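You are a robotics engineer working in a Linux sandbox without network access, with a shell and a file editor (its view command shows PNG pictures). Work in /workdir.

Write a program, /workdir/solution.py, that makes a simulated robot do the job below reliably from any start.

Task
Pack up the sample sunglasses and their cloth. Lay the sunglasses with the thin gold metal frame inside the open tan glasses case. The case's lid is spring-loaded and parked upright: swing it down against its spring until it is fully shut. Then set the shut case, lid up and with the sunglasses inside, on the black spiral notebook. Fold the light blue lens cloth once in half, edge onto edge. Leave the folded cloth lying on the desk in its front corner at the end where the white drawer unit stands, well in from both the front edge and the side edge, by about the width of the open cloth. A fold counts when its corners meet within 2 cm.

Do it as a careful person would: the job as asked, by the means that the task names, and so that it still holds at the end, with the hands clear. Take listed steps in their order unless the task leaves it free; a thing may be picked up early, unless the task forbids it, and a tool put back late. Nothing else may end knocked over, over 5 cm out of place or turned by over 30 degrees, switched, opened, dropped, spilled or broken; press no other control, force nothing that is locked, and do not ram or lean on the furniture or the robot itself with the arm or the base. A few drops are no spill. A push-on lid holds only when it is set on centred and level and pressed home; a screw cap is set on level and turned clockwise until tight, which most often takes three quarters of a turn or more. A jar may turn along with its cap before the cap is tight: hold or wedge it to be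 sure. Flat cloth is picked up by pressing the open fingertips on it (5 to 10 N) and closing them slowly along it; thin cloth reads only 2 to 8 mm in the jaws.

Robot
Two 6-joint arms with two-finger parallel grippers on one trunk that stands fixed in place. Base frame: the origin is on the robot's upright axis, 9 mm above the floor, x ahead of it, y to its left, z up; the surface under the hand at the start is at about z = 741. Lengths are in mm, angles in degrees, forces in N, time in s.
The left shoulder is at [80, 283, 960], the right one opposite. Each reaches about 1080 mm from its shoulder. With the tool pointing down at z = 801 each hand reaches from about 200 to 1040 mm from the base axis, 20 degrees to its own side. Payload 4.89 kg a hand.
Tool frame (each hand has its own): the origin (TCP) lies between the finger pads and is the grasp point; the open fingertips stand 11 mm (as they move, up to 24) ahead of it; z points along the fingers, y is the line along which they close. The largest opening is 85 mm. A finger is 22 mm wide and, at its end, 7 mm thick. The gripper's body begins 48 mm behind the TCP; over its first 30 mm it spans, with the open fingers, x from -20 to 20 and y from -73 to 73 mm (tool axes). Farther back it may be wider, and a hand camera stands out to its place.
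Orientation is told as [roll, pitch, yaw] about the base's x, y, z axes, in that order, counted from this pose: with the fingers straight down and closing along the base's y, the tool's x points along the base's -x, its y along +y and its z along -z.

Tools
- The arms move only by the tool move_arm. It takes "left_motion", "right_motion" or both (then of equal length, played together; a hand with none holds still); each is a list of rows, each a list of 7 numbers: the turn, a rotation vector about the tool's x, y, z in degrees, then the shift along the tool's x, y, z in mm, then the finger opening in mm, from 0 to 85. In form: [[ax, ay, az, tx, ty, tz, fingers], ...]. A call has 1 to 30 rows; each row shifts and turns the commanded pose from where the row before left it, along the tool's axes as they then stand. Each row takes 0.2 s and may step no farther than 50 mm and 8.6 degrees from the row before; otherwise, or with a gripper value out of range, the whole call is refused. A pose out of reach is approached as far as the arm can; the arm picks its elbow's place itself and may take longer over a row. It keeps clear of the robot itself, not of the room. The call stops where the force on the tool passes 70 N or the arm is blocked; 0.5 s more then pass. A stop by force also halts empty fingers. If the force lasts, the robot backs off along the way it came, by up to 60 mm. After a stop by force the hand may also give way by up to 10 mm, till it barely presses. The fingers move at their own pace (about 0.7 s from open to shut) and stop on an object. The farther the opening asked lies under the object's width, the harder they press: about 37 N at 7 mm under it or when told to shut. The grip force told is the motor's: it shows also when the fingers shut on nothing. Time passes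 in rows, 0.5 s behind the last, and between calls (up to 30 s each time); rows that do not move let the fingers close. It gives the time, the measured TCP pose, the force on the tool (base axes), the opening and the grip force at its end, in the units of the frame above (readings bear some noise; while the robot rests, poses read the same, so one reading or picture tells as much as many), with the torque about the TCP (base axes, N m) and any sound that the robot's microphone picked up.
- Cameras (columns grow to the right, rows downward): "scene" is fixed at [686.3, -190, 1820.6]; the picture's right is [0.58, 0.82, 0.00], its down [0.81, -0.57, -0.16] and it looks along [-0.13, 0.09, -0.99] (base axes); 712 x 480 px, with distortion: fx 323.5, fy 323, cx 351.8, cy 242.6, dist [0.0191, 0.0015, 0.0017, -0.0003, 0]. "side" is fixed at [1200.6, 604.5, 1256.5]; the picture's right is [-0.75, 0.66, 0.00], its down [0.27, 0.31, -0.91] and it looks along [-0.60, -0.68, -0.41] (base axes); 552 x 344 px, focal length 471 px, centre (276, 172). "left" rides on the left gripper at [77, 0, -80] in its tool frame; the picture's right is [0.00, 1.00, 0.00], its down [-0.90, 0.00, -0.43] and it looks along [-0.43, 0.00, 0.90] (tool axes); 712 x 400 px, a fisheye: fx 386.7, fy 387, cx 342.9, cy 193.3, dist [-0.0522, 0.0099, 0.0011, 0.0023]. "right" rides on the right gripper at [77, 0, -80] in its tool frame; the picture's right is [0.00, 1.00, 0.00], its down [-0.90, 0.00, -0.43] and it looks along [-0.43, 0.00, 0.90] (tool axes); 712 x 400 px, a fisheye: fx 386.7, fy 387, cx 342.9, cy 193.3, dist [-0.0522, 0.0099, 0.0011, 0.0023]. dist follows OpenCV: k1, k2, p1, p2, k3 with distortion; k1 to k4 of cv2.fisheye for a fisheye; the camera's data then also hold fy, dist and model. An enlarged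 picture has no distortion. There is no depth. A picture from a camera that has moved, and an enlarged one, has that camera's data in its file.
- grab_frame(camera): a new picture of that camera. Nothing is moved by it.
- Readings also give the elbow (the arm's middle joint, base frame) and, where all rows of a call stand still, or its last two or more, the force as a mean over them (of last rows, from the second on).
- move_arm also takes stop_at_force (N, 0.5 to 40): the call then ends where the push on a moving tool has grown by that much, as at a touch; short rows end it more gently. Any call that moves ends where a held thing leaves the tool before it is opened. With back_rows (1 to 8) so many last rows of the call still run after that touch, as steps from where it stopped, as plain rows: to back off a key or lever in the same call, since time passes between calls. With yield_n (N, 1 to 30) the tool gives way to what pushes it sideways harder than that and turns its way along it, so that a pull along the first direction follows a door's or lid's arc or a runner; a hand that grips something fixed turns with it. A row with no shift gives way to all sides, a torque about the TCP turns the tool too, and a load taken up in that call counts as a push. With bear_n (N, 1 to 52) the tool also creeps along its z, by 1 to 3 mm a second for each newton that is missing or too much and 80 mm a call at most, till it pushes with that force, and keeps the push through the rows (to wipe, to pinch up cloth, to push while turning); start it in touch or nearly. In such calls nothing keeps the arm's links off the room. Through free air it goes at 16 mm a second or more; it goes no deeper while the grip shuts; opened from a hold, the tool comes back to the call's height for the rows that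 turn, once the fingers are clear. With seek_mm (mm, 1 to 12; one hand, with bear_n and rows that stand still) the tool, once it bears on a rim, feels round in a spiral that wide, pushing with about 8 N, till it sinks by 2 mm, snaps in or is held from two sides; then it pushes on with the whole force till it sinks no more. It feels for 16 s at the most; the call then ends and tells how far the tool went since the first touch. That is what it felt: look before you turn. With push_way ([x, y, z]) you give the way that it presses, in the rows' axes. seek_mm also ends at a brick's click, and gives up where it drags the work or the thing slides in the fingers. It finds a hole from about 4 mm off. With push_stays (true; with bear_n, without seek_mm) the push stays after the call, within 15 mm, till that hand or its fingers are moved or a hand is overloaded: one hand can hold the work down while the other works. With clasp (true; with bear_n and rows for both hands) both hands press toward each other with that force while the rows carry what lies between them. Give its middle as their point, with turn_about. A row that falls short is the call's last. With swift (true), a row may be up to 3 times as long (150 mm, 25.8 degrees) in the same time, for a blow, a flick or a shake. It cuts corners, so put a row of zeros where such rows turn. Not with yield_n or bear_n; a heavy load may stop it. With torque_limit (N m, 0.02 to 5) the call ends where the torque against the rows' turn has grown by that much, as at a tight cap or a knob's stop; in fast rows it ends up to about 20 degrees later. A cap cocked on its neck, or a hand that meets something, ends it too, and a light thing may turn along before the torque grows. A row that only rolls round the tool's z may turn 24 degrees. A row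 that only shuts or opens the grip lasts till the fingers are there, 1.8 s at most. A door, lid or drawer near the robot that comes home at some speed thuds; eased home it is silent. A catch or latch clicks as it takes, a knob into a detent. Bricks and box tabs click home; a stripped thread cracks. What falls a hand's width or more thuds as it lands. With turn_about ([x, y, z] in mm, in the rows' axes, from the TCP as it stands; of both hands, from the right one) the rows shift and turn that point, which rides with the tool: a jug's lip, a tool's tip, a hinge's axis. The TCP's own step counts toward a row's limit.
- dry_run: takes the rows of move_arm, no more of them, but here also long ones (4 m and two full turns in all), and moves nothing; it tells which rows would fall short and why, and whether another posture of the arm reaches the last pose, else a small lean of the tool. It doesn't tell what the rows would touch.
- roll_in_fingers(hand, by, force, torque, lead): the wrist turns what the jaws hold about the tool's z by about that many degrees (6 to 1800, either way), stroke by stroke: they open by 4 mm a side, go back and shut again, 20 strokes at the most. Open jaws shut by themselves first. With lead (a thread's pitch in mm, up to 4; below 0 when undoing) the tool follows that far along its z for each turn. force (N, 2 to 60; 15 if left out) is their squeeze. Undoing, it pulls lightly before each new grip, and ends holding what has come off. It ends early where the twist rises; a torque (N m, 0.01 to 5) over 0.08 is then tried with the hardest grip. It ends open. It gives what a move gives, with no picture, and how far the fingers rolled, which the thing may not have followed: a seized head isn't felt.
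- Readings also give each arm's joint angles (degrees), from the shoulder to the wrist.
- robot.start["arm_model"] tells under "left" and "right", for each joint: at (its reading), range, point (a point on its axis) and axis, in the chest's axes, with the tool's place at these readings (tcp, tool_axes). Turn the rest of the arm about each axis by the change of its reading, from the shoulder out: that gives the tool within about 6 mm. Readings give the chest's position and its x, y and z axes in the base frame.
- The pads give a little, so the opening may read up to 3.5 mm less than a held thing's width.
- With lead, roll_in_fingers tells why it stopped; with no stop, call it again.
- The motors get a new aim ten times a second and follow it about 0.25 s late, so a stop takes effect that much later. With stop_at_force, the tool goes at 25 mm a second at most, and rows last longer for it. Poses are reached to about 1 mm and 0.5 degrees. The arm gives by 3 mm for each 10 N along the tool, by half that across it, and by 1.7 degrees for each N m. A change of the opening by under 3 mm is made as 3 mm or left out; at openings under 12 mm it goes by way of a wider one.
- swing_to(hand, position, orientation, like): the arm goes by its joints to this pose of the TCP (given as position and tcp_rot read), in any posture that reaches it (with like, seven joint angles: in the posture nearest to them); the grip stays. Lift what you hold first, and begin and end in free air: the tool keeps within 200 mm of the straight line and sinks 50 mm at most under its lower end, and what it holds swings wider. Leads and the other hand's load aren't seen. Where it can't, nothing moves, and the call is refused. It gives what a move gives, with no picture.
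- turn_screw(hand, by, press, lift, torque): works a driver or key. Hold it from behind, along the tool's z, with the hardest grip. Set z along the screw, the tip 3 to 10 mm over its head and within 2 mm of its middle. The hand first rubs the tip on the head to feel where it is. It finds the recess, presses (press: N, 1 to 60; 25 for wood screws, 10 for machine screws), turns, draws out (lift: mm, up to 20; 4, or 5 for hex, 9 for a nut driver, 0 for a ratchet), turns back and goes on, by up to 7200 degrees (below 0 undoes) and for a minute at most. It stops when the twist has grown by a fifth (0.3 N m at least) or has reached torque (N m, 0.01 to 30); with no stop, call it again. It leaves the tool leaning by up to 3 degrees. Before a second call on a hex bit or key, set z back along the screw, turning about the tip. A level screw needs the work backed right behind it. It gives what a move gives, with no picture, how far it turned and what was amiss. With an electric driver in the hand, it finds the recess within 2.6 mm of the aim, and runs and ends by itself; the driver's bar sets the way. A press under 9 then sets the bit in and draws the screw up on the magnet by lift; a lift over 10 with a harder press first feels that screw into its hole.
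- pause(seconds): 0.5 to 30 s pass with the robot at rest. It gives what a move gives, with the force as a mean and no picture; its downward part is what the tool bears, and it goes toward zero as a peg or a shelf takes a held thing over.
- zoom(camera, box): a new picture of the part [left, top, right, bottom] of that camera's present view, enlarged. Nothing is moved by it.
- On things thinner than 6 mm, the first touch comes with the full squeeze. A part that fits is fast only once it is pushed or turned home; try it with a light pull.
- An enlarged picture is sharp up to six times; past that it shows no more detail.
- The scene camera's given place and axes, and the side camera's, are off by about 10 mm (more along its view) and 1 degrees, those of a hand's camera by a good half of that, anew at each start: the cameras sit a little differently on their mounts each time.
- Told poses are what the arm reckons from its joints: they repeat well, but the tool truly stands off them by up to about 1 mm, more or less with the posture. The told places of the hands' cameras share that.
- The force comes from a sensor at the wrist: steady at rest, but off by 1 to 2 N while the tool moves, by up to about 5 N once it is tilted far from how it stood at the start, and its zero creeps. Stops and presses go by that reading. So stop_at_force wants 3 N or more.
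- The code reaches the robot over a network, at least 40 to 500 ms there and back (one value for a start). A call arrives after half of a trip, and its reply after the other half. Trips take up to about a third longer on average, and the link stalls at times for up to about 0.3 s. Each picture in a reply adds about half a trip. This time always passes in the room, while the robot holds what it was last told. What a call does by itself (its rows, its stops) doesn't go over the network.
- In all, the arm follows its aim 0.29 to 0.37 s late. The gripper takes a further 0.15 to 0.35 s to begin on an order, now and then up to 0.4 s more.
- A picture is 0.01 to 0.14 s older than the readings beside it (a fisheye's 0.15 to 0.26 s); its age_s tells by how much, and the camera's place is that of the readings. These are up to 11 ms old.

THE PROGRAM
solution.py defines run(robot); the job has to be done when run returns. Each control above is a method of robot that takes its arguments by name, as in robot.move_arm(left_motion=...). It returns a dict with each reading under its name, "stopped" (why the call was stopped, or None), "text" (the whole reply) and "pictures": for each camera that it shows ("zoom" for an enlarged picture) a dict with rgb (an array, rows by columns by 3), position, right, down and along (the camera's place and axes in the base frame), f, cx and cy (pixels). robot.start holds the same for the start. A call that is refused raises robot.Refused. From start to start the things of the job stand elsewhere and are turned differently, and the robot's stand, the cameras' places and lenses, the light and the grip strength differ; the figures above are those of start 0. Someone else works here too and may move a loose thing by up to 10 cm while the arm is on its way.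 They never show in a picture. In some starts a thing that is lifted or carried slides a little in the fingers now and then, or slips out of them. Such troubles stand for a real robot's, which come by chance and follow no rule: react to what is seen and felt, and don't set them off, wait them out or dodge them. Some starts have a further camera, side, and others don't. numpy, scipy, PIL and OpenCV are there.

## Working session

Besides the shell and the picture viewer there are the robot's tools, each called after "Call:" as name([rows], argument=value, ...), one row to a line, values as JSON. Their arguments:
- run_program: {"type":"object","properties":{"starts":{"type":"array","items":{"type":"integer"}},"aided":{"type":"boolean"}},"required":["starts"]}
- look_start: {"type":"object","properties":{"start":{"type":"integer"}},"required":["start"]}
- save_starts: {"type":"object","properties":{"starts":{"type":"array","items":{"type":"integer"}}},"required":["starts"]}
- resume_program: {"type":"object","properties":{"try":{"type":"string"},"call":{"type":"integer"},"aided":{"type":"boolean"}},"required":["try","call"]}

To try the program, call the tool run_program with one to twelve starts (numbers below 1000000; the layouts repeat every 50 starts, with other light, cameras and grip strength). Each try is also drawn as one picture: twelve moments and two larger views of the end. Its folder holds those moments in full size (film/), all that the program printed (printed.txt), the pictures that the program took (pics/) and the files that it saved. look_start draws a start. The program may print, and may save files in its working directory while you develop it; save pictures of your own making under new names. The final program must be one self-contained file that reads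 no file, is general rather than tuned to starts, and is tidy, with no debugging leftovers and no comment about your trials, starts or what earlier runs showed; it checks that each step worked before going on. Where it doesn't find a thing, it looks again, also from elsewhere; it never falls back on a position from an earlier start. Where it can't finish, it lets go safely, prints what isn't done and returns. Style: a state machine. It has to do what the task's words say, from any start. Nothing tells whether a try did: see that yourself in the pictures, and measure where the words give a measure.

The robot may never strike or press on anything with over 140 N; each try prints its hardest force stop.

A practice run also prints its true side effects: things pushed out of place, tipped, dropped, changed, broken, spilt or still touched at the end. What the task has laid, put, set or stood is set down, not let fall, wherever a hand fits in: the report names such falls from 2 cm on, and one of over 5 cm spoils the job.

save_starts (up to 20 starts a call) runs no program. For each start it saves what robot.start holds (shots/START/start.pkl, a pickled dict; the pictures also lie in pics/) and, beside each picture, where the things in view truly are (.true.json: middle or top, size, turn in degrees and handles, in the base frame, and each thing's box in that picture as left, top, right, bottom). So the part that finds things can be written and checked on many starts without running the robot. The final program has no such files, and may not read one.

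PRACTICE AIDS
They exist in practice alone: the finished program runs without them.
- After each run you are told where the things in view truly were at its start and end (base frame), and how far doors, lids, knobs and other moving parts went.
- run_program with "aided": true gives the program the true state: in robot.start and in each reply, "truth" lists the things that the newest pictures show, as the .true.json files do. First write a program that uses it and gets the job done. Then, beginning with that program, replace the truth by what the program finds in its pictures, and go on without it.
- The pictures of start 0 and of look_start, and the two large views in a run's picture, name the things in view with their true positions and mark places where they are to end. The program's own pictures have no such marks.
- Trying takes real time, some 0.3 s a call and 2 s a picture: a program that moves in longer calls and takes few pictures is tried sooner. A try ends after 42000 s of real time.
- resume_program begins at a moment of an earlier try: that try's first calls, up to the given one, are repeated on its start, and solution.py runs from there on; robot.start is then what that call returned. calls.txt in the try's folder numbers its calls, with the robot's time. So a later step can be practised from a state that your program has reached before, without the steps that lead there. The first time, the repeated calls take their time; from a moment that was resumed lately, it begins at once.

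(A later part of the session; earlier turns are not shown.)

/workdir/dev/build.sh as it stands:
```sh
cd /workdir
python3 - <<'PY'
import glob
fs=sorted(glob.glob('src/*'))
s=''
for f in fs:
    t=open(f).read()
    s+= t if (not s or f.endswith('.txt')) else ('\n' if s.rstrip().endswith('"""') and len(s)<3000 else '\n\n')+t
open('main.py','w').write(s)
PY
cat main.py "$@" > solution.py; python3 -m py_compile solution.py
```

```bash
cd /workdir && bash dev/build.sh && wc -l solution.py && diff solution.py main.py && echo same && sed -n 1,480p solution.py
```

```text
1365 solution.py
same
"""Packs the gold sunglasses into their case, sets the case on the notebook and folds the lens cloth.

The left hand deals with the sunglasses and the case, the right hand with the cloth. Everything is found with
the hand cameras. Lengths are in mm, angles in degrees, forces in N. The state machine is the class Job.
"""

import itertools
from collections import Counter, namedtuple

import cv2
import numpy as np
from scipy.ndimage import maximum_filter1d
from scipy.optimize import least_squares
from scipy.spatial.transform import Rotation

UP = np.array([0.0, 0.0, 1.0])
TOOL_DOWN = np.diag([-1.0, 1.0, -1.0])
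CAMERA_AT = np.array([77.0, 0.0, -80.0])
CAMERA_AIM = np.array([-0.292, 0.0, 0.956])


def wrap(angle, period=360.0):
    return (angle + period / 2) % period - period / 2


def apart(first, second):
    return np.linalg.norm(first[:2] - second[:2])


def heading(yaw):
    return np.array([np.cos(np.radians(yaw)), np.sin(np.radians(yaw)), 0.0])


def turn(vector):
    return Rotation.from_rotvec(vector, degrees=True).as_matrix()


# A pose is [x, y, z, roll, pitch, yaw] of a TCP; its yaw is not wrapped, so it tells how the wrist is wound.

def tool_axes(angles):
    return Rotation.from_euler("xyz", angles, degrees=True).as_matrix() @ TOOL_DOWN


def pose_with(point, angles, in_tool=(0, 0, 0)):
    """The pose that brings a point of the tool to a point of the room."""
    return np.array([*(point - tool_axes(angles) @ in_tool), *angles], float)


def shifted(pose, by):
    return pose + [*by, 0, 0, 0]


def backed(pose, distance):
    return shifted(pose, -distance * tool_axes(pose[3:])[:, 2])


def at_height(pose, z):
    return shifted(pose, UP * (z - pose[2]))


def from_tool(pose, points):
    return points @ tool_axes(pose[3:]).T + pose[:3]


def into_tool(pose, points):
    return (points - pose[:3]) @ tool_axes(pose[3:])


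def between(start, end, step, swing):
    """Poses along a straight move, no more than step mm and swing degrees apart."""
    change = end - start
    count = max(1, np.ceil(np.linalg.norm(change[:3]) / step), np.ceil(np.linalg.norm(change[3:]) / swing))
    return list(np.linspace(start, end, int(count) + 1)[1:])


def eye_pose(point, distance, yaw=0.0, slant=0.0):
    """The pose from which a hand's camera has a point in the free middle of its picture."""
    return pose_with(point, (0, 17 - slant, yaw), CAMERA_AT + distance * CAMERA_AIM)


def tip_ahead(opening):
    """How far the fingertips stand ahead of the TCP at this opening."""
    return float(np.interp(opening, [0, 20, 40, 55, 70, 85], [23.1, 23.4, 21.6, 19.0, 15.4, 10.2]))


def finger_hull(opening, side, margin=0.0):
    """Corner points of one finger with its links, in the tool frame."""
    tip, inner = tip_ahead(opening) + margin, opening / 2 - margin
    sections = [(tip, 11, inner, opening / 2 + 7), (tip - 38, 11, inner, opening / 2 + 14)]
    links = [(tip - 40, 14, inner, opening / 2 + 24), (-55, 20, inner - 8, opening / 2 + 35), (-90, 20, 0, 73)]
    return [np.array([[sx * (x + margin), side * y, z] for z, x, y0, y1 in part for sx in (-1, 1)
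                      for y in (y0, y1 + margin)]) for part in (sections, links)]


class View:
    """A picture from a hand camera, with the camera's place corrected for how it sits on its mount."""

    def __init__(self, picture, pose, opening, mount):
        self.picture, self.pose = picture, pose
        self.rgb = np.asarray(picture["rgb"], np.float32)
        self.soft = cv2.GaussianBlur(self.rgb, (0, 0), 1.0)
        self.focal = np.array([picture["f"], picture.get("fy", picture["f"])])
        self.centre = np.array([picture["cx"], picture["cy"]])
        self.angles = np.linspace(0, 1.5, 300)
        k = picture["dist"]
        self.radii = self.angles * np.polyval([k[3], k[2], k[1], k[0], 1], self.angles ** 2)
        self.remount(mount)
        self.clear = np.ones(self.rgb.shape[:2], np.float32)
        for side in (-1, 1):
            for part in finger_hull(opening, side, 3 if mount.any() else 9):
                self.hide(from_tool(pose, part))

    def hide(self, body):
        """Leaves out the part of the picture that a body covers."""
        self.clear = cv2.fillConvexPoly(self.clear.copy(), cv2.convexHull(self.project(body).astype(np.int32)), 0)

    def remount(self, mount):
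        told = np.column_stack([self.picture[name] for name in ("right", "down", "along")])
        tool = tool_axes(self.pose[3:])
        self.position = self.picture["position"] + tool @ mount[:3]
        self.axes = turn(tool @ mount[3:]) @ told

    def project(self, points):
        local = (points - self.position) @ self.axes
        across = np.hypot(local[..., 0], local[..., 1]) + 1e-9
        radius = np.interp(np.arctan2(across, local[..., 2]), self.angles, self.radii)
        return self.centre + self.focal * local[..., :2] * (radius / across)[..., None]

    def onto(self, pixels, z):
        """Where the rays through these pixels meet the level z."""
        flat = (pixels - self.centre) / self.focal
        radius = np.linalg.norm(flat, axis=-1, keepdims=True) + 1e-9
        angle = np.interp(radius, self.radii, self.angles)
        rays = np.concatenate([flat / radius * np.sin(angle), np.cos(angle)], -1) @ self.axes.T
        return self.position + rays * (z - self.position[2]) / np.minimum(rays[..., 2:], -1e-3)

    def sample(self, image, points):
        """The image's values at a 2-D array of points, and which of these are in sight."""
        pixels = self.project(points).astype(np.float32)
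        values = cv2.remap(image, pixels, None, cv2.INTER_LINEAR, borderMode=cv2.BORDER_REPLICATE)
        return values, cv2.remap(self.clear, pixels, None, cv2.INTER_LINEAR) > 0.99


def level_grid(centre, z, half, cell):
    """Points of a level square; along a row x grows, down a column y."""
    steps = np.arange(-round(half / cell), round(half / cell) + 1) * cell
    x, y = np.meshgrid(centre[0] + steps, centre[1] + steps)
    return np.dstack([x, y, np.full(x.shape, z, float)])


def grain_matches(first, second, centre, z, reach):
    """Pixels of two views that show the same spots of the desk top."""
    grid, half = level_grid(centre, z, 330, 1.0), 20
    plans, usable = [], []
    for view in (first, second):
        plan, seen = view.sample(np.log(view.rgb[..., :2].sum(-1) + 30), grid)
        grain = cv2.GaussianBlur(plan, (0, 0), 1.3) - cv2.GaussianBlur(plan, (0, 0), 6)
        plans.append(np.tanh(grain / 0.06))
        usable.append(cv2.erode(seen.astype(np.uint8), np.ones((2 * half + 13,) * 2), borderValue=0))
    both = usable[0] & usable[1]
    edge = half + reach
    both[:edge], both[-edge - 1:], both[:, :edge], both[:, -edge - 1:] = 0, 0, 0, 0
    corners = cv2.goodFeaturesToTrack(plans[0], 400, 0.005, 14, mask=both, blockSize=15)
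    here, there = [], []
    for column, row in [] if corners is None else corners[:, 0].astype(int):
        patch = plans[0][row - half:row + half + 1, column - half:column + half + 1]
        area = plans[1][row - edge:row + edge + 1, column - edge:column + edge + 1]
        likeness = cv2.matchTemplate(area, patch, cv2.TM_CCOEFF_NORMED)
        _, best, _, (u, v) = cv2.minMaxLoc(likeness)
        if best > 0.6 and 0 < u < 2 * reach and 0 < v < 2 * reach:
            shift = [at - reach + (c - a) / (2 * (2 * best - a - c) + 1e-9)
                     for at, (a, _, c) in ((u, likeness[v, u - 1:u + 2]), (v, likeness[v - 1:v + 2, u]))]
            here.append(grid[row, column])
            there.append(grid[row, column] + [*shift, 0])
    return first.project(np.reshape(here, (-1, 3))), second.project(np.reshape(there, (-1, 3)))


def calibrate(views, centre, z, z_doubt):
    """The camera's mount error and the desk's height that make these views of the desk agree.

    Also tells on how many spots they agree."""
    guess = np.array([0, 0, 0, 0, 0, 0, z], float)
    doubt = np.array([4, 4, 5, 0.5, 0.5, 0.5, z_doubt])
    state, agreeing = guess.copy(), 0

    def gaps(trial):
        for view in views:
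            view.remount(trial[:6])
        return np.concatenate([(a.onto(p, trial[6]) - b.onto(q, trial[6]))[:, :2] for a, b, p, q in pairs])

    for reach, scales in ((36, (6, 2, 0.8)), (8, (1.0, 0.4))):
        pairs = [(a, b, *grain_matches(a, b, centre, state[6], reach)) for a, b in itertools.combinations(views, 2)]
        for scale in scales:
            state = least_squares(lambda trial: np.append(gaps(trial), 0.5 * scale * (trial - guess) / doubt),
                                  state, loss="cauchy", f_scale=scale, x_scale=doubt).x
        agreeing = int((np.linalg.norm(gaps(state), axis=1) < 1.0).sum())
    return state[:6], state[6], agreeing


Spot = namedtuple("Spot", "centre yaw score")
Patch = namedtuple("Patch", "centre yaw size points")
Shape = namedtuple("Shape", "name tone outlines level band period contrast covered enough judge")


def ramp(value, none, full):
    return np.clip((value - none) / (full - none), 0, 1)


def placed(points, spot):
    return points @ turn(UP * spot.yaw).T + spot.centre


def local_to(spot, points):
    return (points - spot.centre) @ turn(UP * spot.yaw)


def resampled(corners, spacing):
    """Evenly spaced points along a closed outline."""
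    ring = np.vstack([corners, corners[:1]]).astype(float)
    run = np.append(0, np.cumsum(np.linalg.norm(np.diff(ring, axis=0), axis=1)))
    stops = np.linspace(0, run[-1], int(run[-1] / spacing), endpoint=False)
    return np.column_stack([np.interp(stops, run, column) for column in ring.T])


def rounded_box(length, width, radius, z, spacing=6):
    signs = ((1, 1), (-1, 1), (-1, -1), (1, -1))
    return resampled([np.array([sx * (length / 2 - radius), sy * (width / 2 - radius), z])
                      + radius * heading(90 * quarter + angle)
                      for quarter, (sx, sy) in enumerate(signs) for angle in range(0, 91, 15)], spacing)


def outward(outline):
    """Outward normals of a level, anticlockwise outline."""
    normals = np.cross(np.roll(outline, -1, 0) - np.roll(outline, 1, 0), UP)
    return normals / np.linalg.norm(normals, axis=1, keepdims=True)


def lens_outlines():
    flat = np.array([(9.5, 5), (11, -3), (15, -11), (22, -16), (38, -14.5), (54, -9), (60, -2), (63, 10),
                     (62, 15), (50, 16.5), (30, 15.5), (15, 12)])
    lens = resampled(np.column_stack([flat, 23 - 6 * (flat[:, 0] / 63) ** 2]), 4)
    return [lens, lens[::-1] * [-1, 1, 1]]


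def wood_colour(view):
    red, green, blue = cv2.split(view.soft)
    wood = (red > 1.15 * green) & (red > 1.8 * blue) & (red > 70)
    return np.median(view.soft[wood], axis=0) if wood.sum() > 2000 else np.array([165, 100, 50], np.float32)


def shades(view):
    """Brightness and warmth of each pixel, both 1 for the desk's wood."""
    rgb, wood = view.soft, wood_colour(view)
    return rgb.max(-1) / wood[0], (rgb[..., 0] - rgb[..., 2]) / (wood[0] - wood[2])


def gleam(view):
    """How much yellower than the wood the thin things in a view are."""
    (red, green, blue), wood = cv2.split(view.soft), wood_colour(view)
    hue = (wood[1] - wood[2]) / (wood[0] - wood[2]) + 0.05
    yellow = np.maximum(green - blue - hue * (red - blue), 0) / wood[0]
    return yellow - cv2.morphologyEx(cv2.GaussianBlur(yellow, (0, 0), 2), cv2.MORPH_OPEN, np.ones((19, 19)))


# A tone marks each pixel: 1 if it looks like the thing, -1 if like the thing's surroundings.

def lens_tone(view):
    bright, warm = shades(view)
    light = np.abs(warm) + 0.6 * bright
    wires = cv2.morphologyEx(light, cv2.MORPH_TOPHAT, np.ones((9, 9)))
    return cv2.erode(1 - 2 * ramp(light + wires, 0.45, 0.9), np.ones((3, 3)))


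def lining_tone(view):
    bright, warm = shades(view)
    return ramp(bright + warm, 0.55, 0.35) - ramp(warm, 0.15, 0.4)


def notebook_tone(view):
    bright, warm = shades(view)
    grey = ramp(np.abs(warm), 0.4, 0.22) * ramp(bright, 1.0, 0.7) * ramp(bright, 0.18, 0.3)
    return grey - np.maximum(ramp(warm, 0.3, 0.55), ramp(bright, 0.9, 1.2))


def leather_tone(view):
    bright, warm = shades(view)
    colour = np.log(view.rgb + 40)
    grain = np.linalg.norm(cv2.GaussianBlur(colour, (0, 0), 1.8) - cv2.GaussianBlur(colour, (0, 0), 4), axis=-1)
    smooth = ramp(cv2.GaussianBlur(grain, (0, 0), 1.5), 0.03, 0.008)
    return smooth * (1 + ramp(warm, 0.15, 0.3) * ramp(bright, 0.4, 0.55) * ramp(warm / (bright + 0.01), 1.05, 0.88)) - 1


def wood_tone(view):
    bright, warm = shades(view)
    return 2 * ramp(warm / (bright + 0.05), 0.6, 1.0) - 1


def search(view, tone, shape, near, reach, count):
    """The places and turns, within reach of a point, at which a shape best covers its tone."""
    cell = 3.0
    radius = max(np.linalg.norm(outline[:, :2], axis=1).max() for outline in shape.outlines) + shape.band[1]
    half = int(radius / cell) + 1
    grid = level_grid(near, near[2] + shape.level, reach + half * cell, cell)
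    plan, seen = view.sample(tone, grid)

    def filled(yaw, grown):
        mask = np.zeros((2 * half + 1,) * 2, np.float32)
        for outline in shape.outlines:
            points = (outline + (grown - cell / 2) * outward(outline)) @ turn(UP * yaw).T
            cv2.fillPoly(mask, [np.round((points[:, :2] / cell + half) * 16).astype(np.int32)], 1, shift=4)
        return mask

    yaws, responses = np.arange(0, min(shape.period, 180), 6), []
    for yaw in yaws:
        inside = filled(yaw, shape.band[0])
        around = filled(yaw, shape.band[1]) - inside
        responses.append(cv2.matchTemplate(plan * seen, inside / inside.sum() - around / around.sum(), cv2.TM_CCORR))
    best, turns = np.max(responses, 0), yaws[np.argmax(responses, 0)]
    peaks = np.argwhere((best == cv2.dilate(best, np.ones((7, 7)))) & (best > 0.15))
    peaks = sorted(map(tuple, peaks), key=lambda peak: -best[peak])[:count]
    return [Spot(grid[row + half, column + half] - UP * shape.level, turns[row, column], 0) for row, column in peaks]


def edge_offsets(view, points, normals):
    """For each outline point: how far out the nearest strong edge lies, its contrast, and if it is in sight."""
    pixel = np.clip(np.linalg.norm(points.mean(0) - view.position) / view.focal[0], 0.7, 2.0)
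    steps = np.arange(-12, 13) * pixel / 2
    colours, seen = view.sample(view.soft, points[:, None] + steps[:, None] * normals[:, None])
    change = np.linalg.norm(colours[:, 6:] - colours[:, :-6], axis=-1)
    peak = change.argmax(1)
    crisp = (peak > 0) & (peak < change.shape[1] - 1)
    return steps[3:-3][peak], change.max(1) * crisp, seen.all(1)


def fit_outline(view, points, normals, spot, contrast):
    """Moves an outline onto the edges near it; the score is the share of it that has an edge."""
    moves = np.array(list(itertools.product(range(-3, 4), repeat=2)), float) @ np.eye(2, 3)
    lever = np.degrees(1 / np.linalg.norm(points[:, :2], axis=1).max())
    for step in (2.5, 1.0):
        trials = []
        for yaw in spot.yaw + np.arange(-3, 4) * step * lever:
            sides = [view.sample(view.soft, placed(points + way * (step + 0.5) * normals, spot._replace(yaw=yaw))
                                 + step * moves[:, None]) for way in (-0.8, 0.8)]
            change = np.linalg.norm(sides[0][0] - sides[1][0], axis=-1) * sides[0][1] * sides[1][1]
            merit = np.tanh(change / (2.5 * contrast)).mean(1)
            trials.append(Spot(spot.centre + step * moves[merit.argmax()], yaw, merit.max()))
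        spot = max(trials, key=lambda trial: trial.score)
    for _ in range(4):
        spin = turn(UP * spot.yaw)
        offsets, strength, seen = edge_offsets(view, placed(points, spot), normals @ spin.T)
        weight = seen * ramp(strength, contrast / 2, 1.5 * contrast) / (1 + (offsets / 2) ** 2)
        effect = np.column_stack([normals[:, :2], np.radians(np.cross(points, normals)[:, 2])])
        dx, dy, dyaw = np.linalg.solve(effect.T * weight @ effect + np.eye(3), effect.T * weight @ offsets)
        support = (seen & (strength > contrast) & (np.abs(offsets) < 3)).sum() / max(seen.sum(), 0.75 * len(seen))
        spot = Spot(spot.centre + spin @ [dx, dy, 0], wrap(spot.yaw + dyaw), support)
    return spot


def cover(view, tone, outline):
    """How well the inside of an outline shows the tone."""
    middle = outline.mean(0)
    values, seen = view.sample(tone, middle + np.array([0.25, 0.5, 0.65, 0.8])[:, None, None] * (outline - middle))
    return float(np.mean((values[seen] + 1) / 2)) if seen.any() else 0.0


def find(view, shape, near, reach):
    """Where a thing of this shape stands, within reach of a point on its support; None if it isn't seen."""
    tone = shape.tone(view).astype(np.float32)
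    found = []
    for rough in search(view, tone, shape, near, reach, 6):
        for flip in range(0, shape.period, 180):
            spot = fit_outline(view, *edges_of(shape), rough._replace(yaw=rough.yaw + flip), shape.contrast)
            covered = min(cover(view, tone, placed(outline, spot)) for outline in shape.outlines)
            spot = spot._replace(score=spot.score * ramp(covered, *shape.covered))
            found.append(shape.judge(view, tone, spot))
    return max((spot for spot in found if spot.score >= shape.enough), key=lambda spot: spot.score, default=None)


def track(view, points, normals, spot):
    """A known thing seen in part from close by; None if it no longer stands where it stood."""
    seen = view.sample(view.clear, placed(points, spot)[None])[1][0]
    if seen.sum() < 20:
        return spot
    spot = fit_outline(view, points[seen], normals[seen], spot, 30)
    return spot if spot.score > 0.65 else None


def edges_of(shape):
    return np.vstack(shape.outlines), np.vstack([outward(outline) for outline in shape.outlines])


def judge_gold_frame(view, tone, spot):
    """Keeps a pair of dark patches only if a light, yellow bridge joins them and a light rim runs round them."""
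    points, normals = edges_of(GLASSES)
    rim, _ = view.sample(tone, placed(points + np.arange(4)[:, None, None] * normals, spot))
    bridge = placed(np.array([[(x, y, 23) for x in range(-6, 7, 2)] for y in range(8, 14)]), spot)
    light, _ = view.sample(tone, bridge)
    red, green, blue = view.sample(view.soft, bridge)[0].mean((0, 1))
    gold = ramp(light.min(0).mean(), 0.3, -0.3) * ramp(green / (red + 1), 0.45, 0.55) * ramp(green - blue, 0, 10)
    return spot._replace(score=spot.score * gold * ramp(np.mean(rim.min(0) < 0.6), 0.5, 0.8))


def lid_axes(angle):
    return turn([-angle, 0, 0])


def swung(points, angle):
    """Where points of the shut lid are once it stands open by this angle, in the case's frame."""
    return (points - HINGE) @ lid_axes(angle).T + HINGE


def lid_edges(angle):
    """The outline of the lid's lining and its normals, in the case's frame."""
    points, normals = edges_of(OPEN_CASE)
    return swung(points, angle), normals @ lid_axes(angle).T


def sees_into_lid(view, case, angle):
    sight = local_to(case, view.position) - HINGE
    return sight @ lid_axes(angle)[:, 2] < -0.12 * np.linalg.norm(sight)


def lid_angle(view, tone, case):
    """How far the lid of this case stands open, and how well the picture bears that out."""
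    fits = [(0.0, 0)]
    for angle in range(30, 116, 2):
        if sees_into_lid(view, case, angle):
            points, normals = lid_edges(angle)
            (inner, outer), seen = view.sample(tone, placed(points + np.array([[[-5]], [[4]]]) * normals, case))
            fits.append((np.mean(ramp(inner, -1, 1) * ramp(inner - outer, 0, 1.5) * seen.all(0)), angle))
    return max(fits)[::-1]


def judge_raised_lid(view, tone, spot):
    """Turns a dark opening so that the hinge is at its +y side, and marks it down if no lid stands there."""
    sides = [spot, spot._replace(yaw=wrap(spot.yaw + 180))]
    proofs = [lid_angle(view, tone, side)[1] for side in sides]
    return sides[np.argmax(proofs)]._replace(score=spot.score * (0.6 + 0.4 * ramp(max(proofs), 0.3, 0.7)))


def judge_dark_border(view, tone, spot):
    """Marks a notebook's outline down where the desk shows inside it."""
    points, normals = edges_of(NOTEBOOK)
    border, seen = view.sample(tone, placed(points - 9 * normals, spot)[None])
    return spot._replace(score=spot.score * ramp(np.sum(seen & (border > -0.5)) / max(seen.sum(), 1), 0.5, 0.9))


def judge_smooth_top(view, tone, spot):
    """Marks a shut case's outline down where the grain of wood shows in its middle."""
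    middle = placed(rounded_box(167, 57, 10, SHUT_CASE.level), spot)
    return spot._replace(score=spot.score * ramp(cover(view, tone, middle), 0.75, 0.97))


HINGE = np.array([0.0, 39.5, 22.0])
GLASSES = Shape("gold sunglasses", lens_tone, lens_outlines(), 21, (-2, 4), 360, 20, (0.15, 0.45), 0.5, judge_gold_frame)
OPEN_CASE = Shape("open case", lining_tone, [rounded_box(162, 72, 11, 22)], 22, (0, 6), 180, 30, (0.3, 0.75), 0.35, judge_raised_lid)
SHUT_CASE = Shape("shut case", leather_tone, [rounded_box(167, 77, 14, 38)], 38, (-5, 5), 180, 7, (0.3, 0.8), 0.55, judge_smooth_top)
NOTEBOOK = Shape("notebook", notebook_tone, [rounded_box(210, 152, 3, 12)], 12, (0, 12), 180, 20, (0.2, 0.8), 0.45, judge_dark_border)
CLOTH_SIZE = 150
CLOTH_OUTLINE = rounded_box(CLOTH_SIZE, CLOTH_SIZE, 1, 1)


def find_desk_corner(view, z):
    """The desk's front corner at the drawer unit's end; its x runs along the side edge, its y along the front edge."""
    tone = wood_tone(view).astype(np.float32)
    fits = []
    for yaw in np.arange(-20, 20.1, 0.5):
        grid = placed(level_grid((0, 0), 0, 450, 3), Spot(view.onto(view.centre, z), yaw, 0))
        plan, seen = view.sample(tone, grid)
        seen[:8] = seen[:, :8] = False
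        edges = []
        for wood, known in ((plan, seen), (plan.T, seen.T)):
            rise = sum((np.roll(wood, -gap, 1) - np.roll(wood, gap, 1)) / 4
                       * np.roll(known, -gap, 1) * np.roll(known, gap, 1) for gap in (1, 4))
            stretch = cv2.blur(rise, (1, 35), anchor=(0, 0), borderType=cv2.BORDER_CONSTANT).clip(0)
            edges.append(np.sqrt(stretch * np.roll(stretch, -35, 0)))
        enclosed = np.flip(np.flip((plan > 0.4) & seen).cumsum(0).cumsum(1))
        merit = np.sqrt(edges[0] * edges[1].T) * ramp(enclosed / (enclosed.max() + 1), 0.7, 0.9)
        fits.append(Spot(grid.reshape(-1, 3)[merit.argmax()], yaw, merit.max()))
    corner = max(fits, key=lambda fit: fit.score)
```

```bash
cd /workdir && sed -n 480,930p solution.py
```

```text
    corner = max(fits, key=lambda fit: fit.score)
    return corner if corner.score > 0.45 else None


def patch_of(points, z):
    """The rectangle round some level points. Its x points away from the robot, along the short side if there is one."""
    (x, y), sides, yaw = cv2.minAreaRect(points[:, :2].astype(np.float32))
    period = 180 if min(sides) < 0.8 * max(sides) else 90
    patch = Patch(np.array([x, y, z]), wrap(yaw + 90 * np.argmin(sides), period), None, points)
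    return patch._replace(size=np.ptp(local_to(patch, points), axis=0)[:2] + 1)


def find_gold_frame(view, near, reach):
    """The gold sunglasses, however they lie, as the rectangle round their frame with its x along them."""
    grid = level_grid(near, near[2] + 22, reach + 75, 1.0)
    gold, seen = view.sample(gleam(view), grid)
    for least, thick, join in ((0.03, 2, 7), (0.02, 2, 9), (0.045, 2, 7), (0.013, 2, 9), (0.02, 2, 17), (0.013, 1, 17)):
        wires = cv2.morphologyEx((gold * seen > least).astype(np.uint8), cv2.MORPH_OPEN, np.ones((thick, thick)))
        labels = cv2.connectedComponents(cv2.dilate(wires, np.ones((join, join))))[1] * wires
        amounts = np.bincount(labels.ravel(), (gold * wires).ravel())
        for label in sorted(np.flatnonzero(amounts > 6), key=lambda label: -amounts[label]):
            frame = patch_of(grid[labels == label], near[2])
            if 14 < frame.size[0] < 70 and 128 < frame.size[1] < 158:
                return frame._replace(yaw=frame.yaw + 90, size=frame.size[::-1])
    return None


def find_cloth(view, near, reach):
    """The bluest light patch of fitting size on the wood, as the rectangle round it."""
    grid = level_grid(near, near[2] + 1, reach + CLOTH_SIZE / 2, 1.0)
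    layers = [np.log((view.soft[..., 2] + 5) / (view.soft[..., 0] + 5)), shades(view)[0], wood_tone(view)]
    plan, seen = view.sample(np.dstack(layers).astype(np.float32), grid)
    blueness, bright, wood = cv2.split(plan)
    blueness[~seen | (bright < 0.35)] = -9
    seeds = cv2.erode(np.where(bright > 0.55, blueness, -9), np.ones((25, 25)))
    while seeds.max() > 0:
        seed = np.unravel_index(seeds.argmax(), seeds.shape)
        alike = cv2.morphologyEx((blueness > seeds[seed] - 0.2).astype(np.uint8), cv2.MORPH_CLOSE, np.ones((5, 5)))
        _, labels = cv2.connectedComponents(cv2.morphologyEx(alike, cv2.MORPH_OPEN, np.ones((5, 5))))
        patch = labels == labels[seed]
        seeds[patch] = -9
        around = np.abs(cv2.distanceTransform((~patch).astype(np.uint8), cv2.DIST_L2, 3) - 14) < 7
        if 0.2 < patch.sum() / CLOTH_SIZE ** 2 < 1.15 and np.mean(wood[around] > -0.3) > 0.35:
            return patch_of(grid[patch], near[2])
    return None


def fold_gap(view, cloth):
    """How far the corners of a folded cloth's upper layer lie short of the lower ones; below 0 if beyond them."""
    surplus = 2 * cloth.size[0] - CLOTH_SIZE + 3
    if len(cloth.points) < 0.9 * cloth.size.prod():
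        return -surplus
    depths, seams = np.arange(7, cloth.size[0] - 25), []
    for side in (-1, 1):
        strip = np.array([[(cloth.size[0] / 2 - depth, side * y, 1) for depth in depths] for y in range(56, 64)])
        shade = np.log(view.sample(view.soft, placed(strip, cloth))[0].mean((0, 2)))
        seams.append(depths[2 + np.argmax(np.abs(shade[3:] - shade[:-3]) > 0.05)])
    return max(surplus, np.mean(seams) if min(seams) > 12 else 0)


class Stuck(Exception):
    """The job cannot go on."""


class Hand:
    """One arm with its gripper and camera."""

    def __init__(self, robot, name):
        self.robot, self.name = robot, name
        self.mount = np.zeros(6)
        self.heard_click = False
        self.read(robot.start)
        self.asked = min(85.0, self.opening)

    def read(self, reply, yaw=0.0):
        self.pose = np.array([*reply[f"{self.name}_position"], *reply[f"{self.name}_tcp_rot"]], float)
        self.pose[5] = yaw + wrap(self.pose[5] - yaw)
        self.opening = reply[f"{self.name}_opening"]
        self.squeeze = reply[f"{self.name}_finger_force"]

    def steps(self, way, step, swing=7):
        poses = [self.pose]
        for pose in way:
            poses += between(poses[-1], pose, step, swing)
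        return poses

    def rows(self, poses):
        return [[*map(float, Rotation.from_matrix(tool_axes(a[3:]).T @ tool_axes(b[3:])).as_rotvec(degrees=True)),
                 *map(float, into_tool(a, b[:3])), self.asked] for a, b in zip(poses, poses[1:])]

    def send(self, rows, yaw, **options):
        reply = self.robot.move_arm(**{f"{self.name}_motion": rows}, **options)
        self.heard_click |= "click" in reply["text"]
        jaws_unsettled = "left the tool" in (reply["stopped"] or "")
        self.read(self.robot.pause(seconds=1) if jaws_unsettled else reply, yaw)
        return not reply["stopped"]

    def reaches(self, *way):
        """Whether the arm can take all these poses."""
        lead = self.steps(way[:1], 500, 60)
        picks = np.linspace(0, len(way) - 1, min(len(way), 22)).round().astype(int)
        reply = self.robot.dry_run(**{f"{self.name}_motion": self.rows(lead + [way[pick] for pick in picks[1:]])})
        return "fall short" not in reply["text"]

    def move(self, *way, step=40, opening=None, rest=0, **options):
        """Goes through these poses; False if something stopped it."""
        self.asked = self.asked if opening is None else float(opening)
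        poses = self.steps(way, step) + [way[-1]] * rest
        legs = (poses[first:first + 31] for first in range(0, len(poses) - 1, 30))
        return all(self.send(self.rows(leg), (leg[0][5] + leg[-1][5]) / 2, **options) for leg in legs)

    def feel(self, *way, force=3, step=2):
        """Creeps through these poses; True if it touched something on the way."""
        return not self.move(*way, step=step, stop_at_force=force)

    def grip(self, *openings, **options):
        self.asked = float(openings[-1])
        rows = [[0.0] * 6 + [float(opening)] for opening in openings + openings[-1:] * 3]
        self.send(rows, self.pose[5], **options)

    def is_at(self, pose):
        return np.linalg.norm(self.pose[:3] - pose[:3]) < 4 and np.abs(self.pose[3:] - pose[3:]).max() < 3

    def holds(self, width):
        return (self.squeeze > 2 or self.opening > self.asked + 1.5) and width[0] < self.opening < width[1]

    def look(self):
        picture = self.robot.grab_frame(camera=self.name)["pictures"][self.name]
        return View(picture, self.pose, self.opening, self.mount)


GLASSES_BODY = np.vstack([rounded_box(141, 36, 10, z, 15) for z in (0, 23)])
GLASSES_OPENING, NUDGE_OPENING = 54, 60
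CASE_BODY, LID_BODY = (np.vstack([rounded_box(172, 82, 10, z, 15) for z in (foot, 46)]) for foot in (0, 20))
CASE_FLOOR, CASE_RIM, CASE_GRIPPED_AT, CASE_TOP, CASE_LIFT, NOTEBOOK_TOP = 3, 22, 24.5, 44, 39, 13
CASE_WALLS, CASE_OPENING = rounded_box(164, 74, 12, CASE_RIM, 3), np.array([80, 35])
PINCH_OPENING, PINCH_DEPTH, FOLD_SPAN = 25, 18, 116
FINGERTIPS = UP * tip_ahead(PINCH_OPENING)

Scene = namedtuple("Scene", "case lid notebook")
Hold = namedtuple("Hold", "yaw roll pitch lens away")


def hand_body(opening):
    """Points over the outside of the gripper and its camera, in the tool frame."""
    tip, half = tip_ahead(opening), opening / 2
    sections = [(tip, 11, half + 7), (tip - 19, 11, half + 11), (tip - 38, 14, half + 22), (-35, 18, half + 28),
                (-55, 20, half + 33), (-78, 20, min(half + 38, 73)), (-100, 40, 60), (-130, 45, 45)]
    fingers = [(sx * x, sy * y, z) for z, x, y in sections for sx in (-1, 1)
               for sy in ((-1, 1) if z > -48 else (-1, -0.6, -0.2, 0.2, 0.6, 1))]
    return np.array(fingers + list(itertools.product((50, 78, 105), (-22, 0, 22), (-72, -105))))


def lowest_tip(pose, opening):
    return min(from_tool(pose, finger_hull(opening, side)[0])[:, 2].min() for side in (-1, 1))


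def box_gap(points, low, high):
    outside = np.maximum(np.subtract(low, points), np.subtract(points, high))
    return (np.linalg.norm(np.maximum(outside, 0), axis=1) + np.minimum(outside.max(1), 0)).min()


def lid_gap(points, scene):
    shut = (local_to(scene.case, points) - HINGE) @ lid_axes(scene.lid) + HINGE
    return box_gap(shut, (-84, -39, CASE_RIM), (84, 39, CASE_TOP))


def low_gap(points, scene):
    return min(box_gap(local_to(scene.case, points), (-84, -39, -30), (84, 39, CASE_RIM)),
               box_gap(local_to(scene.notebook, points), (-105, -78, -30), (105, 78, NOTEBOOK_TOP)))


def approach(pose, height):
    """The way down to a pose: upright at first, then along the fingers."""
    near = backed(pose, 40)
    return [shifted(near, UP * (height - 40)), near, pose]


def glasses_grasp(glasses, hold):
    """The pose that takes the sunglasses across one lens, with the fingertips just off their support."""
    yaw = hold.yaw + wrap(glasses.yaw - hold.yaw, 180)
    pose = pose_with(glasses.centre + UP * 16 + heading(yaw) * 29 * hold.lens, (hold.roll, hold.pitch, yaw), (0, 0, 12))
    clearance = 0.7 if not glasses.score else 2.5 if hold.roll or hold.pitch else 5
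    return backed(pose, glasses.centre[2] + clearance - lowest_tip(pose, 35))


def laying_pose(grasp, glasses, hold, case):
    """The pose that puts the held sunglasses on the case's floor, with the hand leaning away from the lid."""
    yaw = wrap(case.yaw + (180 if hold.away < 0 else 0) - wrap(glasses.yaw - grasp[5], 180))
    angles = (hold.away * np.clip(hold.away * hold.roll, 10, 13), hold.pitch, yaw)
    return pose_with(case.centre + UP * (CASE_FLOOR + 16), angles, into_tool(grasp, glasses.centre + UP * 16))


def above_walls(pose, case):
    """The pose, drawn back so far that the jaws pass over the walls of the case."""
    walls = into_tool(pose, placed(CASE_WALLS, case))
    return backed(pose, max([0] + [tip_ahead(2 * abs(y) - 14) + 1 - z for x, y, z in walls
                                   if abs(x) < 14 and abs(y) < GLASSES_OPENING / 2 + 7]))


def way_off_case(glasses, case):
    """The direction that leads from the case's nearest wall out over the desk, never towards the lid."""
    x, y, _ = local_to(case, glasses.centre)
    return heading(case.yaw + np.degrees(np.arctan2(min(y, -1), x - np.clip(x, -45, 45))))


def fingertips_on(point, yaw):
    return pose_with(point, (0, 0, yaw), UP * tip_ahead(NUDGE_OPENING))


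def dragging_yaw(glasses, scene):
    """The hand's yaw that sets both fingers in a row along the sunglasses; None if the lid is in the way."""
    yaws = sorted((wrap(glasses.yaw + side) for side in (-90, 90)), key=abs)
    bodies = (from_tool(fingertips_on(glasses.centre + UP * 20, yaw), hand_body(NUDGE_OPENING)) for yaw in yaws)
    return next((yaw for yaw, body in zip(yaws, bodies) if abs(yaw) < 130 and lid_gap(body, scene) > 3), None)


def glasses_holds(glasses, scene, tried_ends):
    """The ways to hold the sunglasses: the roomiest and most upright first, an end already tried later."""
    body, costs = hand_body(GLASSES_OPENING), {}
    yaws = wrap(glasses.yaw), wrap(glasses.yaw + 180)
    for yaw, lean, pitch, lens, away in itertools.product(yaws, (0, 10, 16, 22), (0, -12, 12), (-1, 1), (-1, 1)):
        hold = Hold(yaw, lean * away, pitch, lens, away)
        grasp = glasses_grasp(glasses, hold)
        swept = np.vstack([from_tool(pose, body) for pose in approach(grasp, 70) + [backed(grasp, 20)]])
        cramped = max(0, 14 - lid_gap(swept, scene)) + max(0, 3 - low_gap(swept, scene)) / 2
        cramped += max(0, 80 - apart(glasses.centre + heading(yaw) * 29 * lens, scene.case.centre)) / 5
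        wound = max(abs(yaw), abs(laying_pose(grasp, glasses, hold, scene.case)[5]))
        repeats = sum(end @ heading(yaw) * lens > 0 for end in tried_ends)
        costs[hold] = cramped + 8 * repeats + (lean / 8) ** 2 + (pitch / 8) ** 2 + 0.7 * lens + (wound / 105) ** 4
    return sorted(costs, key=costs.get)


def lifting_way(grasp, glasses, scene):
    """The way up from a grasp; sunglasses close behind the lid are first drawn out from under it."""
    body = placed(GLASSES_BODY, glasses)
    column = np.vstack([body + UP * rise for rise in range(0, 110, 10)])

    def cost(shift):
        cramped = max(0, 10 - lid_gap(column + shift, scene)) + max(0, -low_gap(body + shift, scene)) / 2
        return 10 * cramped + np.linalg.norm(shift)

    if local_to(scene.case, glasses.centre)[1] < HINGE[1] or not cost(np.zeros(3)):
        return [shifted(grasp, UP * 36)]
    aside = min((heading(scene.case.yaw + angle) * reach for angle in range(0, 181, 30) for reach in range(5, 60, 5)), key=cost)
    return [shifted(grasp, aside + UP * rise) for rise in (3, 3, 36)]


def carrying_ways(start, end, load, scene):
    """Ways between two poses that pass the lid: round it if they can, else over it. Low, short ones come first."""
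    body = np.vstack([hand_body(35), load])
    middle = load.mean(0)
    margin = np.clip(min(lid_gap(from_tool(pose, body), scene) for pose in (start, end)) - 1, 3, 9)
    ends = [np.append(from_tool(pose, middle), pose[3:]) for pose in (start, end)]
    turned = np.append(ends[0][:3], end[3:])

    def beside(x, y):
        return shifted(ends[1], turn(UP * scene.case.yaw) @ [x, y, 0])

    firsts = [[], [turned], [shifted(stop, (70, 0, 0)) for stop in (ends[0], turned)]]
    lasts = [[]] + [[beside(x, -60)] for x in (0, -170, 170)]
    detours = [first + last for first in firsts for last in lasts]
    detours += [[beside(x, 125), beside(x, -15)] for x in (-175, 175, -215, 215)]
    ways = []
    for detour in detours:
        stops = [ends[0], *detour, ends[1]]
        poses = [start] + [pose_with(stop[:3], stop[3:], middle)
                           for a, b in zip(stops, stops[1:]) for stop in between(a, b, 15, 6)]
        rises = [next(rise for rise in itertools.count(0, 10) if lid_gap(points + UP * rise, scene) > margin)
                 for points in (from_tool(pose, body) for pose in poses)]
        rises = maximum_filter1d([rise and rise + 10 for rise in rises], 5)
        way = [shifted(pose, UP * rise) for pose, rise in zip(poses, rises)] + [end]
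        ways.append((len(poses) + rises.sum() / 12, len(ways), way))
    return [way for _, _, way in sorted(ways)]


def overhang(frame, case):
    """How far a frame reaches out of the case's opening; where, and which way, in the case's frame."""
    points = local_to(case, frame.points)
    sides = np.array([(1, 0, 0), (-1, 0, 0), (0, -1, 0)])
    beyond = points @ sides.T - CASE_OPENING[[0, 0, 1]]
    side = beyond.max(0).argmax()
    return beyond.max(), points[beyond[:, side] > beyond.max() - 4].mean(0) + 2 * sides[side], sides[side]


def facing_lid(case):
    """The hand's yaw that sets both fingers in a row along the case."""
    yaw = wrap(case.yaw + 90)
    return yaw if abs(yaw) < 130 else wrap(yaw, 180)


def nudging_way(frame, case, lean):
    """The way on which the pad of the lower finger of a leaning hand lifts an overhanging frame inwards."""
    beyond, point, outwards = overhang(frame, case)
    yaw = facing_lid(case) if outwards[0] else wrap(case.yaw, 180)
    finger = np.sign(outwards @ heading(yaw + 90 - case.yaw))
    edge = np.array([point[0], min(point[1], 18), CASE_RIM]) - beyond * outwards
    stops = [(beyond + 14, 45), (beyond + 14, -3), (7, -3), (0, 9), (-12, 13), (-7, 45)]
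    return [pose_with(placed(edge + out * outwards + up * UP, case), (-lean * finger, 0, yaw),
                      (0, finger * NUDGE_OPENING / 2, tip_ahead(NUDGE_OPENING))) for out, up in stops]


def lid_contact(case, angle):
    """The point on the lid's top edge that the fingertips bear on, with the lid at this angle."""
    crest = np.array([0, -70, 13]) @ lid_axes(angle).T + HINGE + UP * 8
    return placed(crest, case)


def rise_on(notebook, case):
    """How far the notebook raises the case's middle: fully, by half if the case leans on its edge, or not at all."""
    points = np.vstack([case.centre, placed(CASE_WALLS, case)])
    over = (np.abs(local_to(notebook, points)[:, :2]) < (105, 78)).all(1)
    return NOTEBOOK_TOP * np.mean([over[0], over.any()])


def case_grasp(case, angles):
    yaw = angles[2] + wrap(case.yaw - angles[2], 180)
    return pose_with(case.centre + UP * CASE_GRIPPED_AT, (*angles[:2], yaw))


def over_cloth(cloth, x, z, roll=0):
    """The pose with the fingertips over the cloth's middle line, closing along it."""
    return pose_with(placed(np.array([x, 0, z]), cloth), (roll, 0, cloth.yaw + 90), FINGERTIPS)


def folding_arc(cloth, start, span):
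    """The arc on which a pinched edge is laid over, with the hand coming to lean that way."""
    return [over_cloth(cloth, start + span * (1 - np.cos(angle)) / 2, 1 + 55 * np.sin(angle) + 3.8 * angle,
                       min(45, 17.2 * angle)) for angle in np.linspace(0.2, np.pi, 22)]


GLASSES_WIDTH, CASE_WIDTH, CLOTH_THICKNESS = (10, 46), (71, 86), 0.6
LID_OPENING, LATCHED_TOP, RIM_WIDTH = 40, 42, 2.4
CLOTH_INSET = 1.22 * CLOTH_SIZE
STEPS = {"glasses": "lay the sunglasses in the case", "lid": "shut the lid", "case": "set the case on the notebook",
         "cloth": "fold the cloth and leave it in the desk's corner"}
LOOKOUTS = {"left": [(410, 340), (410, 90), (410, 590), (620, 340), (620, 90), (620, 590)],
            "right": [(420, -190), (420, -400), (620, -190), (420, 20)]}


def unmoved(now, before, tolerance):
    return now is not None and apart(now.centre, before.centre) < tolerance and abs(wrap(now.yaw - before.yaw, 180)) < 12


def lies_in(case, glasses):
    return (np.abs(local_to(case, glasses.centre)[:2]) <= (60, 32)).all()


def find_open_case(view, near, reach):
    return find(view, OPEN_CASE, near, reach)


class Job:
    """The state machine. Each state is a method that does or checks one step and returns the next state."""

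    VISITS = 14

    def __init__(self, robot):
        self.left, self.right = Hand(robot, "left"), Hand(robot, "right")
        self.desk = 750.0
        self.desk_felt = False
        self.surveys = {}
        self.glasses = self.case = self.lid = self.notebook = self.cloth = self.cloth_place = None
        self.frame = self.hold = self.grasp = self.doubted = None
        self.tried_ends, self.way_back = [], []
        self.edge_curled = False
        self.nudges = self.missed_pinches = self.fold_pulls = self.fold_gap = 0
        self.done = set()

    def run(self):
        state, visits = self.survey, Counter()
        while state:
            visits[state] += 1
            if visits[state] > self.VISITS:
                raise Stuck(f"no progress at '{state.__name__}'")
            state = state()

    # Moving about and looking

    def on_desk(self, point):
        return np.array([point[0], point[1], self.desk])

    def scene(self):
        return Scene(self.case, self.lid, self.notebook)

    def travel(self, hand, goal, opening=85):
        """Goes to a pose by a way above everything on the desk."""
        start, end = (at_height(pose, max(pose[2], self.desk + 150)) for pose in (hand.pose, goal))
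        risen = hand.is_at(start) or hand.move(start, step=25)
        if not (risen and hand.move(end, goal, opening=opening, rest=1)):
            raise Stuck(f"the {hand.name} arm is blocked")
        if not hand.is_at(goal):
            hand.move(goal, rest=1)

    def view_of(self, hand, point, distance=300, yaw=0, slant=0):
        self.travel(hand, eye_pose(point, distance, yaw, slant))
        return hand.look()

    def park(self, hand):
        side = 1 if hand is self.left else -1
        self.travel(hand, np.array([480, 400 * side, self.desk + 300, 0, 0, 0]))

    def locate(self, hand, name, last, finder):
        """Looks for a thing where it last was, then all over the desk; gives it and a view from straight above."""
        places = [(self.on_desk(last.centre), 320)] if last else []
        for place, distance in places + [(self.on_desk(place), 440) for place in LOOKOUTS[hand.name]]:
            view = self.view_of(hand, place, distance)
            spot = finder(view, place, 0.7 * distance)
            if spot and (distance > 320 or apart(spot.centre, place) > 40):
                place = self.on_desk(spot.centre)
                view = self.view_of(hand, place, 320)
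                spot = finder(view, place, 150)
            if spot:
                return spot, view
        raise Stuck(f"no picture shows the {name}")

    def confirmed(self, seen, spot):
        """A thing's place after a close look; None if it has to be looked for anew. A place found twice holds."""
        if unmoved(seen, spot, 15):
            return seen
        found_twice, self.doubted = unmoved(self.doubted, spot, 7), spot
        return spot if found_twice else None

    def note_desk_height(self, z):
        """Takes over a height felt by touch, and corrects the cameras by it."""
        self.desk, self.desk_felt = z, True
        for hand in (self.left, self.right):
            hand.mount = calibrate(self.surveys[hand], LOOKOUTS[hand.name][0], z, 0.01)[0]
        self.case, self.notebook, self.glasses = (spot._replace(centre=self.on_desk(spot.centre))
                                                  for spot in (self.case, self.notebook, self.glasses))

    # States: getting to know the desk

    def survey(self):
        """Finds how the hand cameras sit, how high the desk is, and roughly where the things are."""
        heights = []
        for hand in (self.right, self.left):
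            middle = self.on_desk(LOOKOUTS[hand.name][0])
            views = self.surveys.setdefault(hand, [])
            aim = middle + [60 + 10 * len(views), 0, 0]
            views += [self.view_of(hand, aim, 340, 70, 27), self.view_of(hand, aim, 320, -70, 17),
                      self.view_of(hand, middle, 520)]
            mount, height, agreeing = calibrate(views, middle, self.desk, 12)
            if agreeing < 50:
                return self.survey
            hand.mount = mount
            heights.append(height)
            if hand is self.right:
                self.park(hand)
        self.desk = float(np.mean(heights))
        overview = self.left.look()
```

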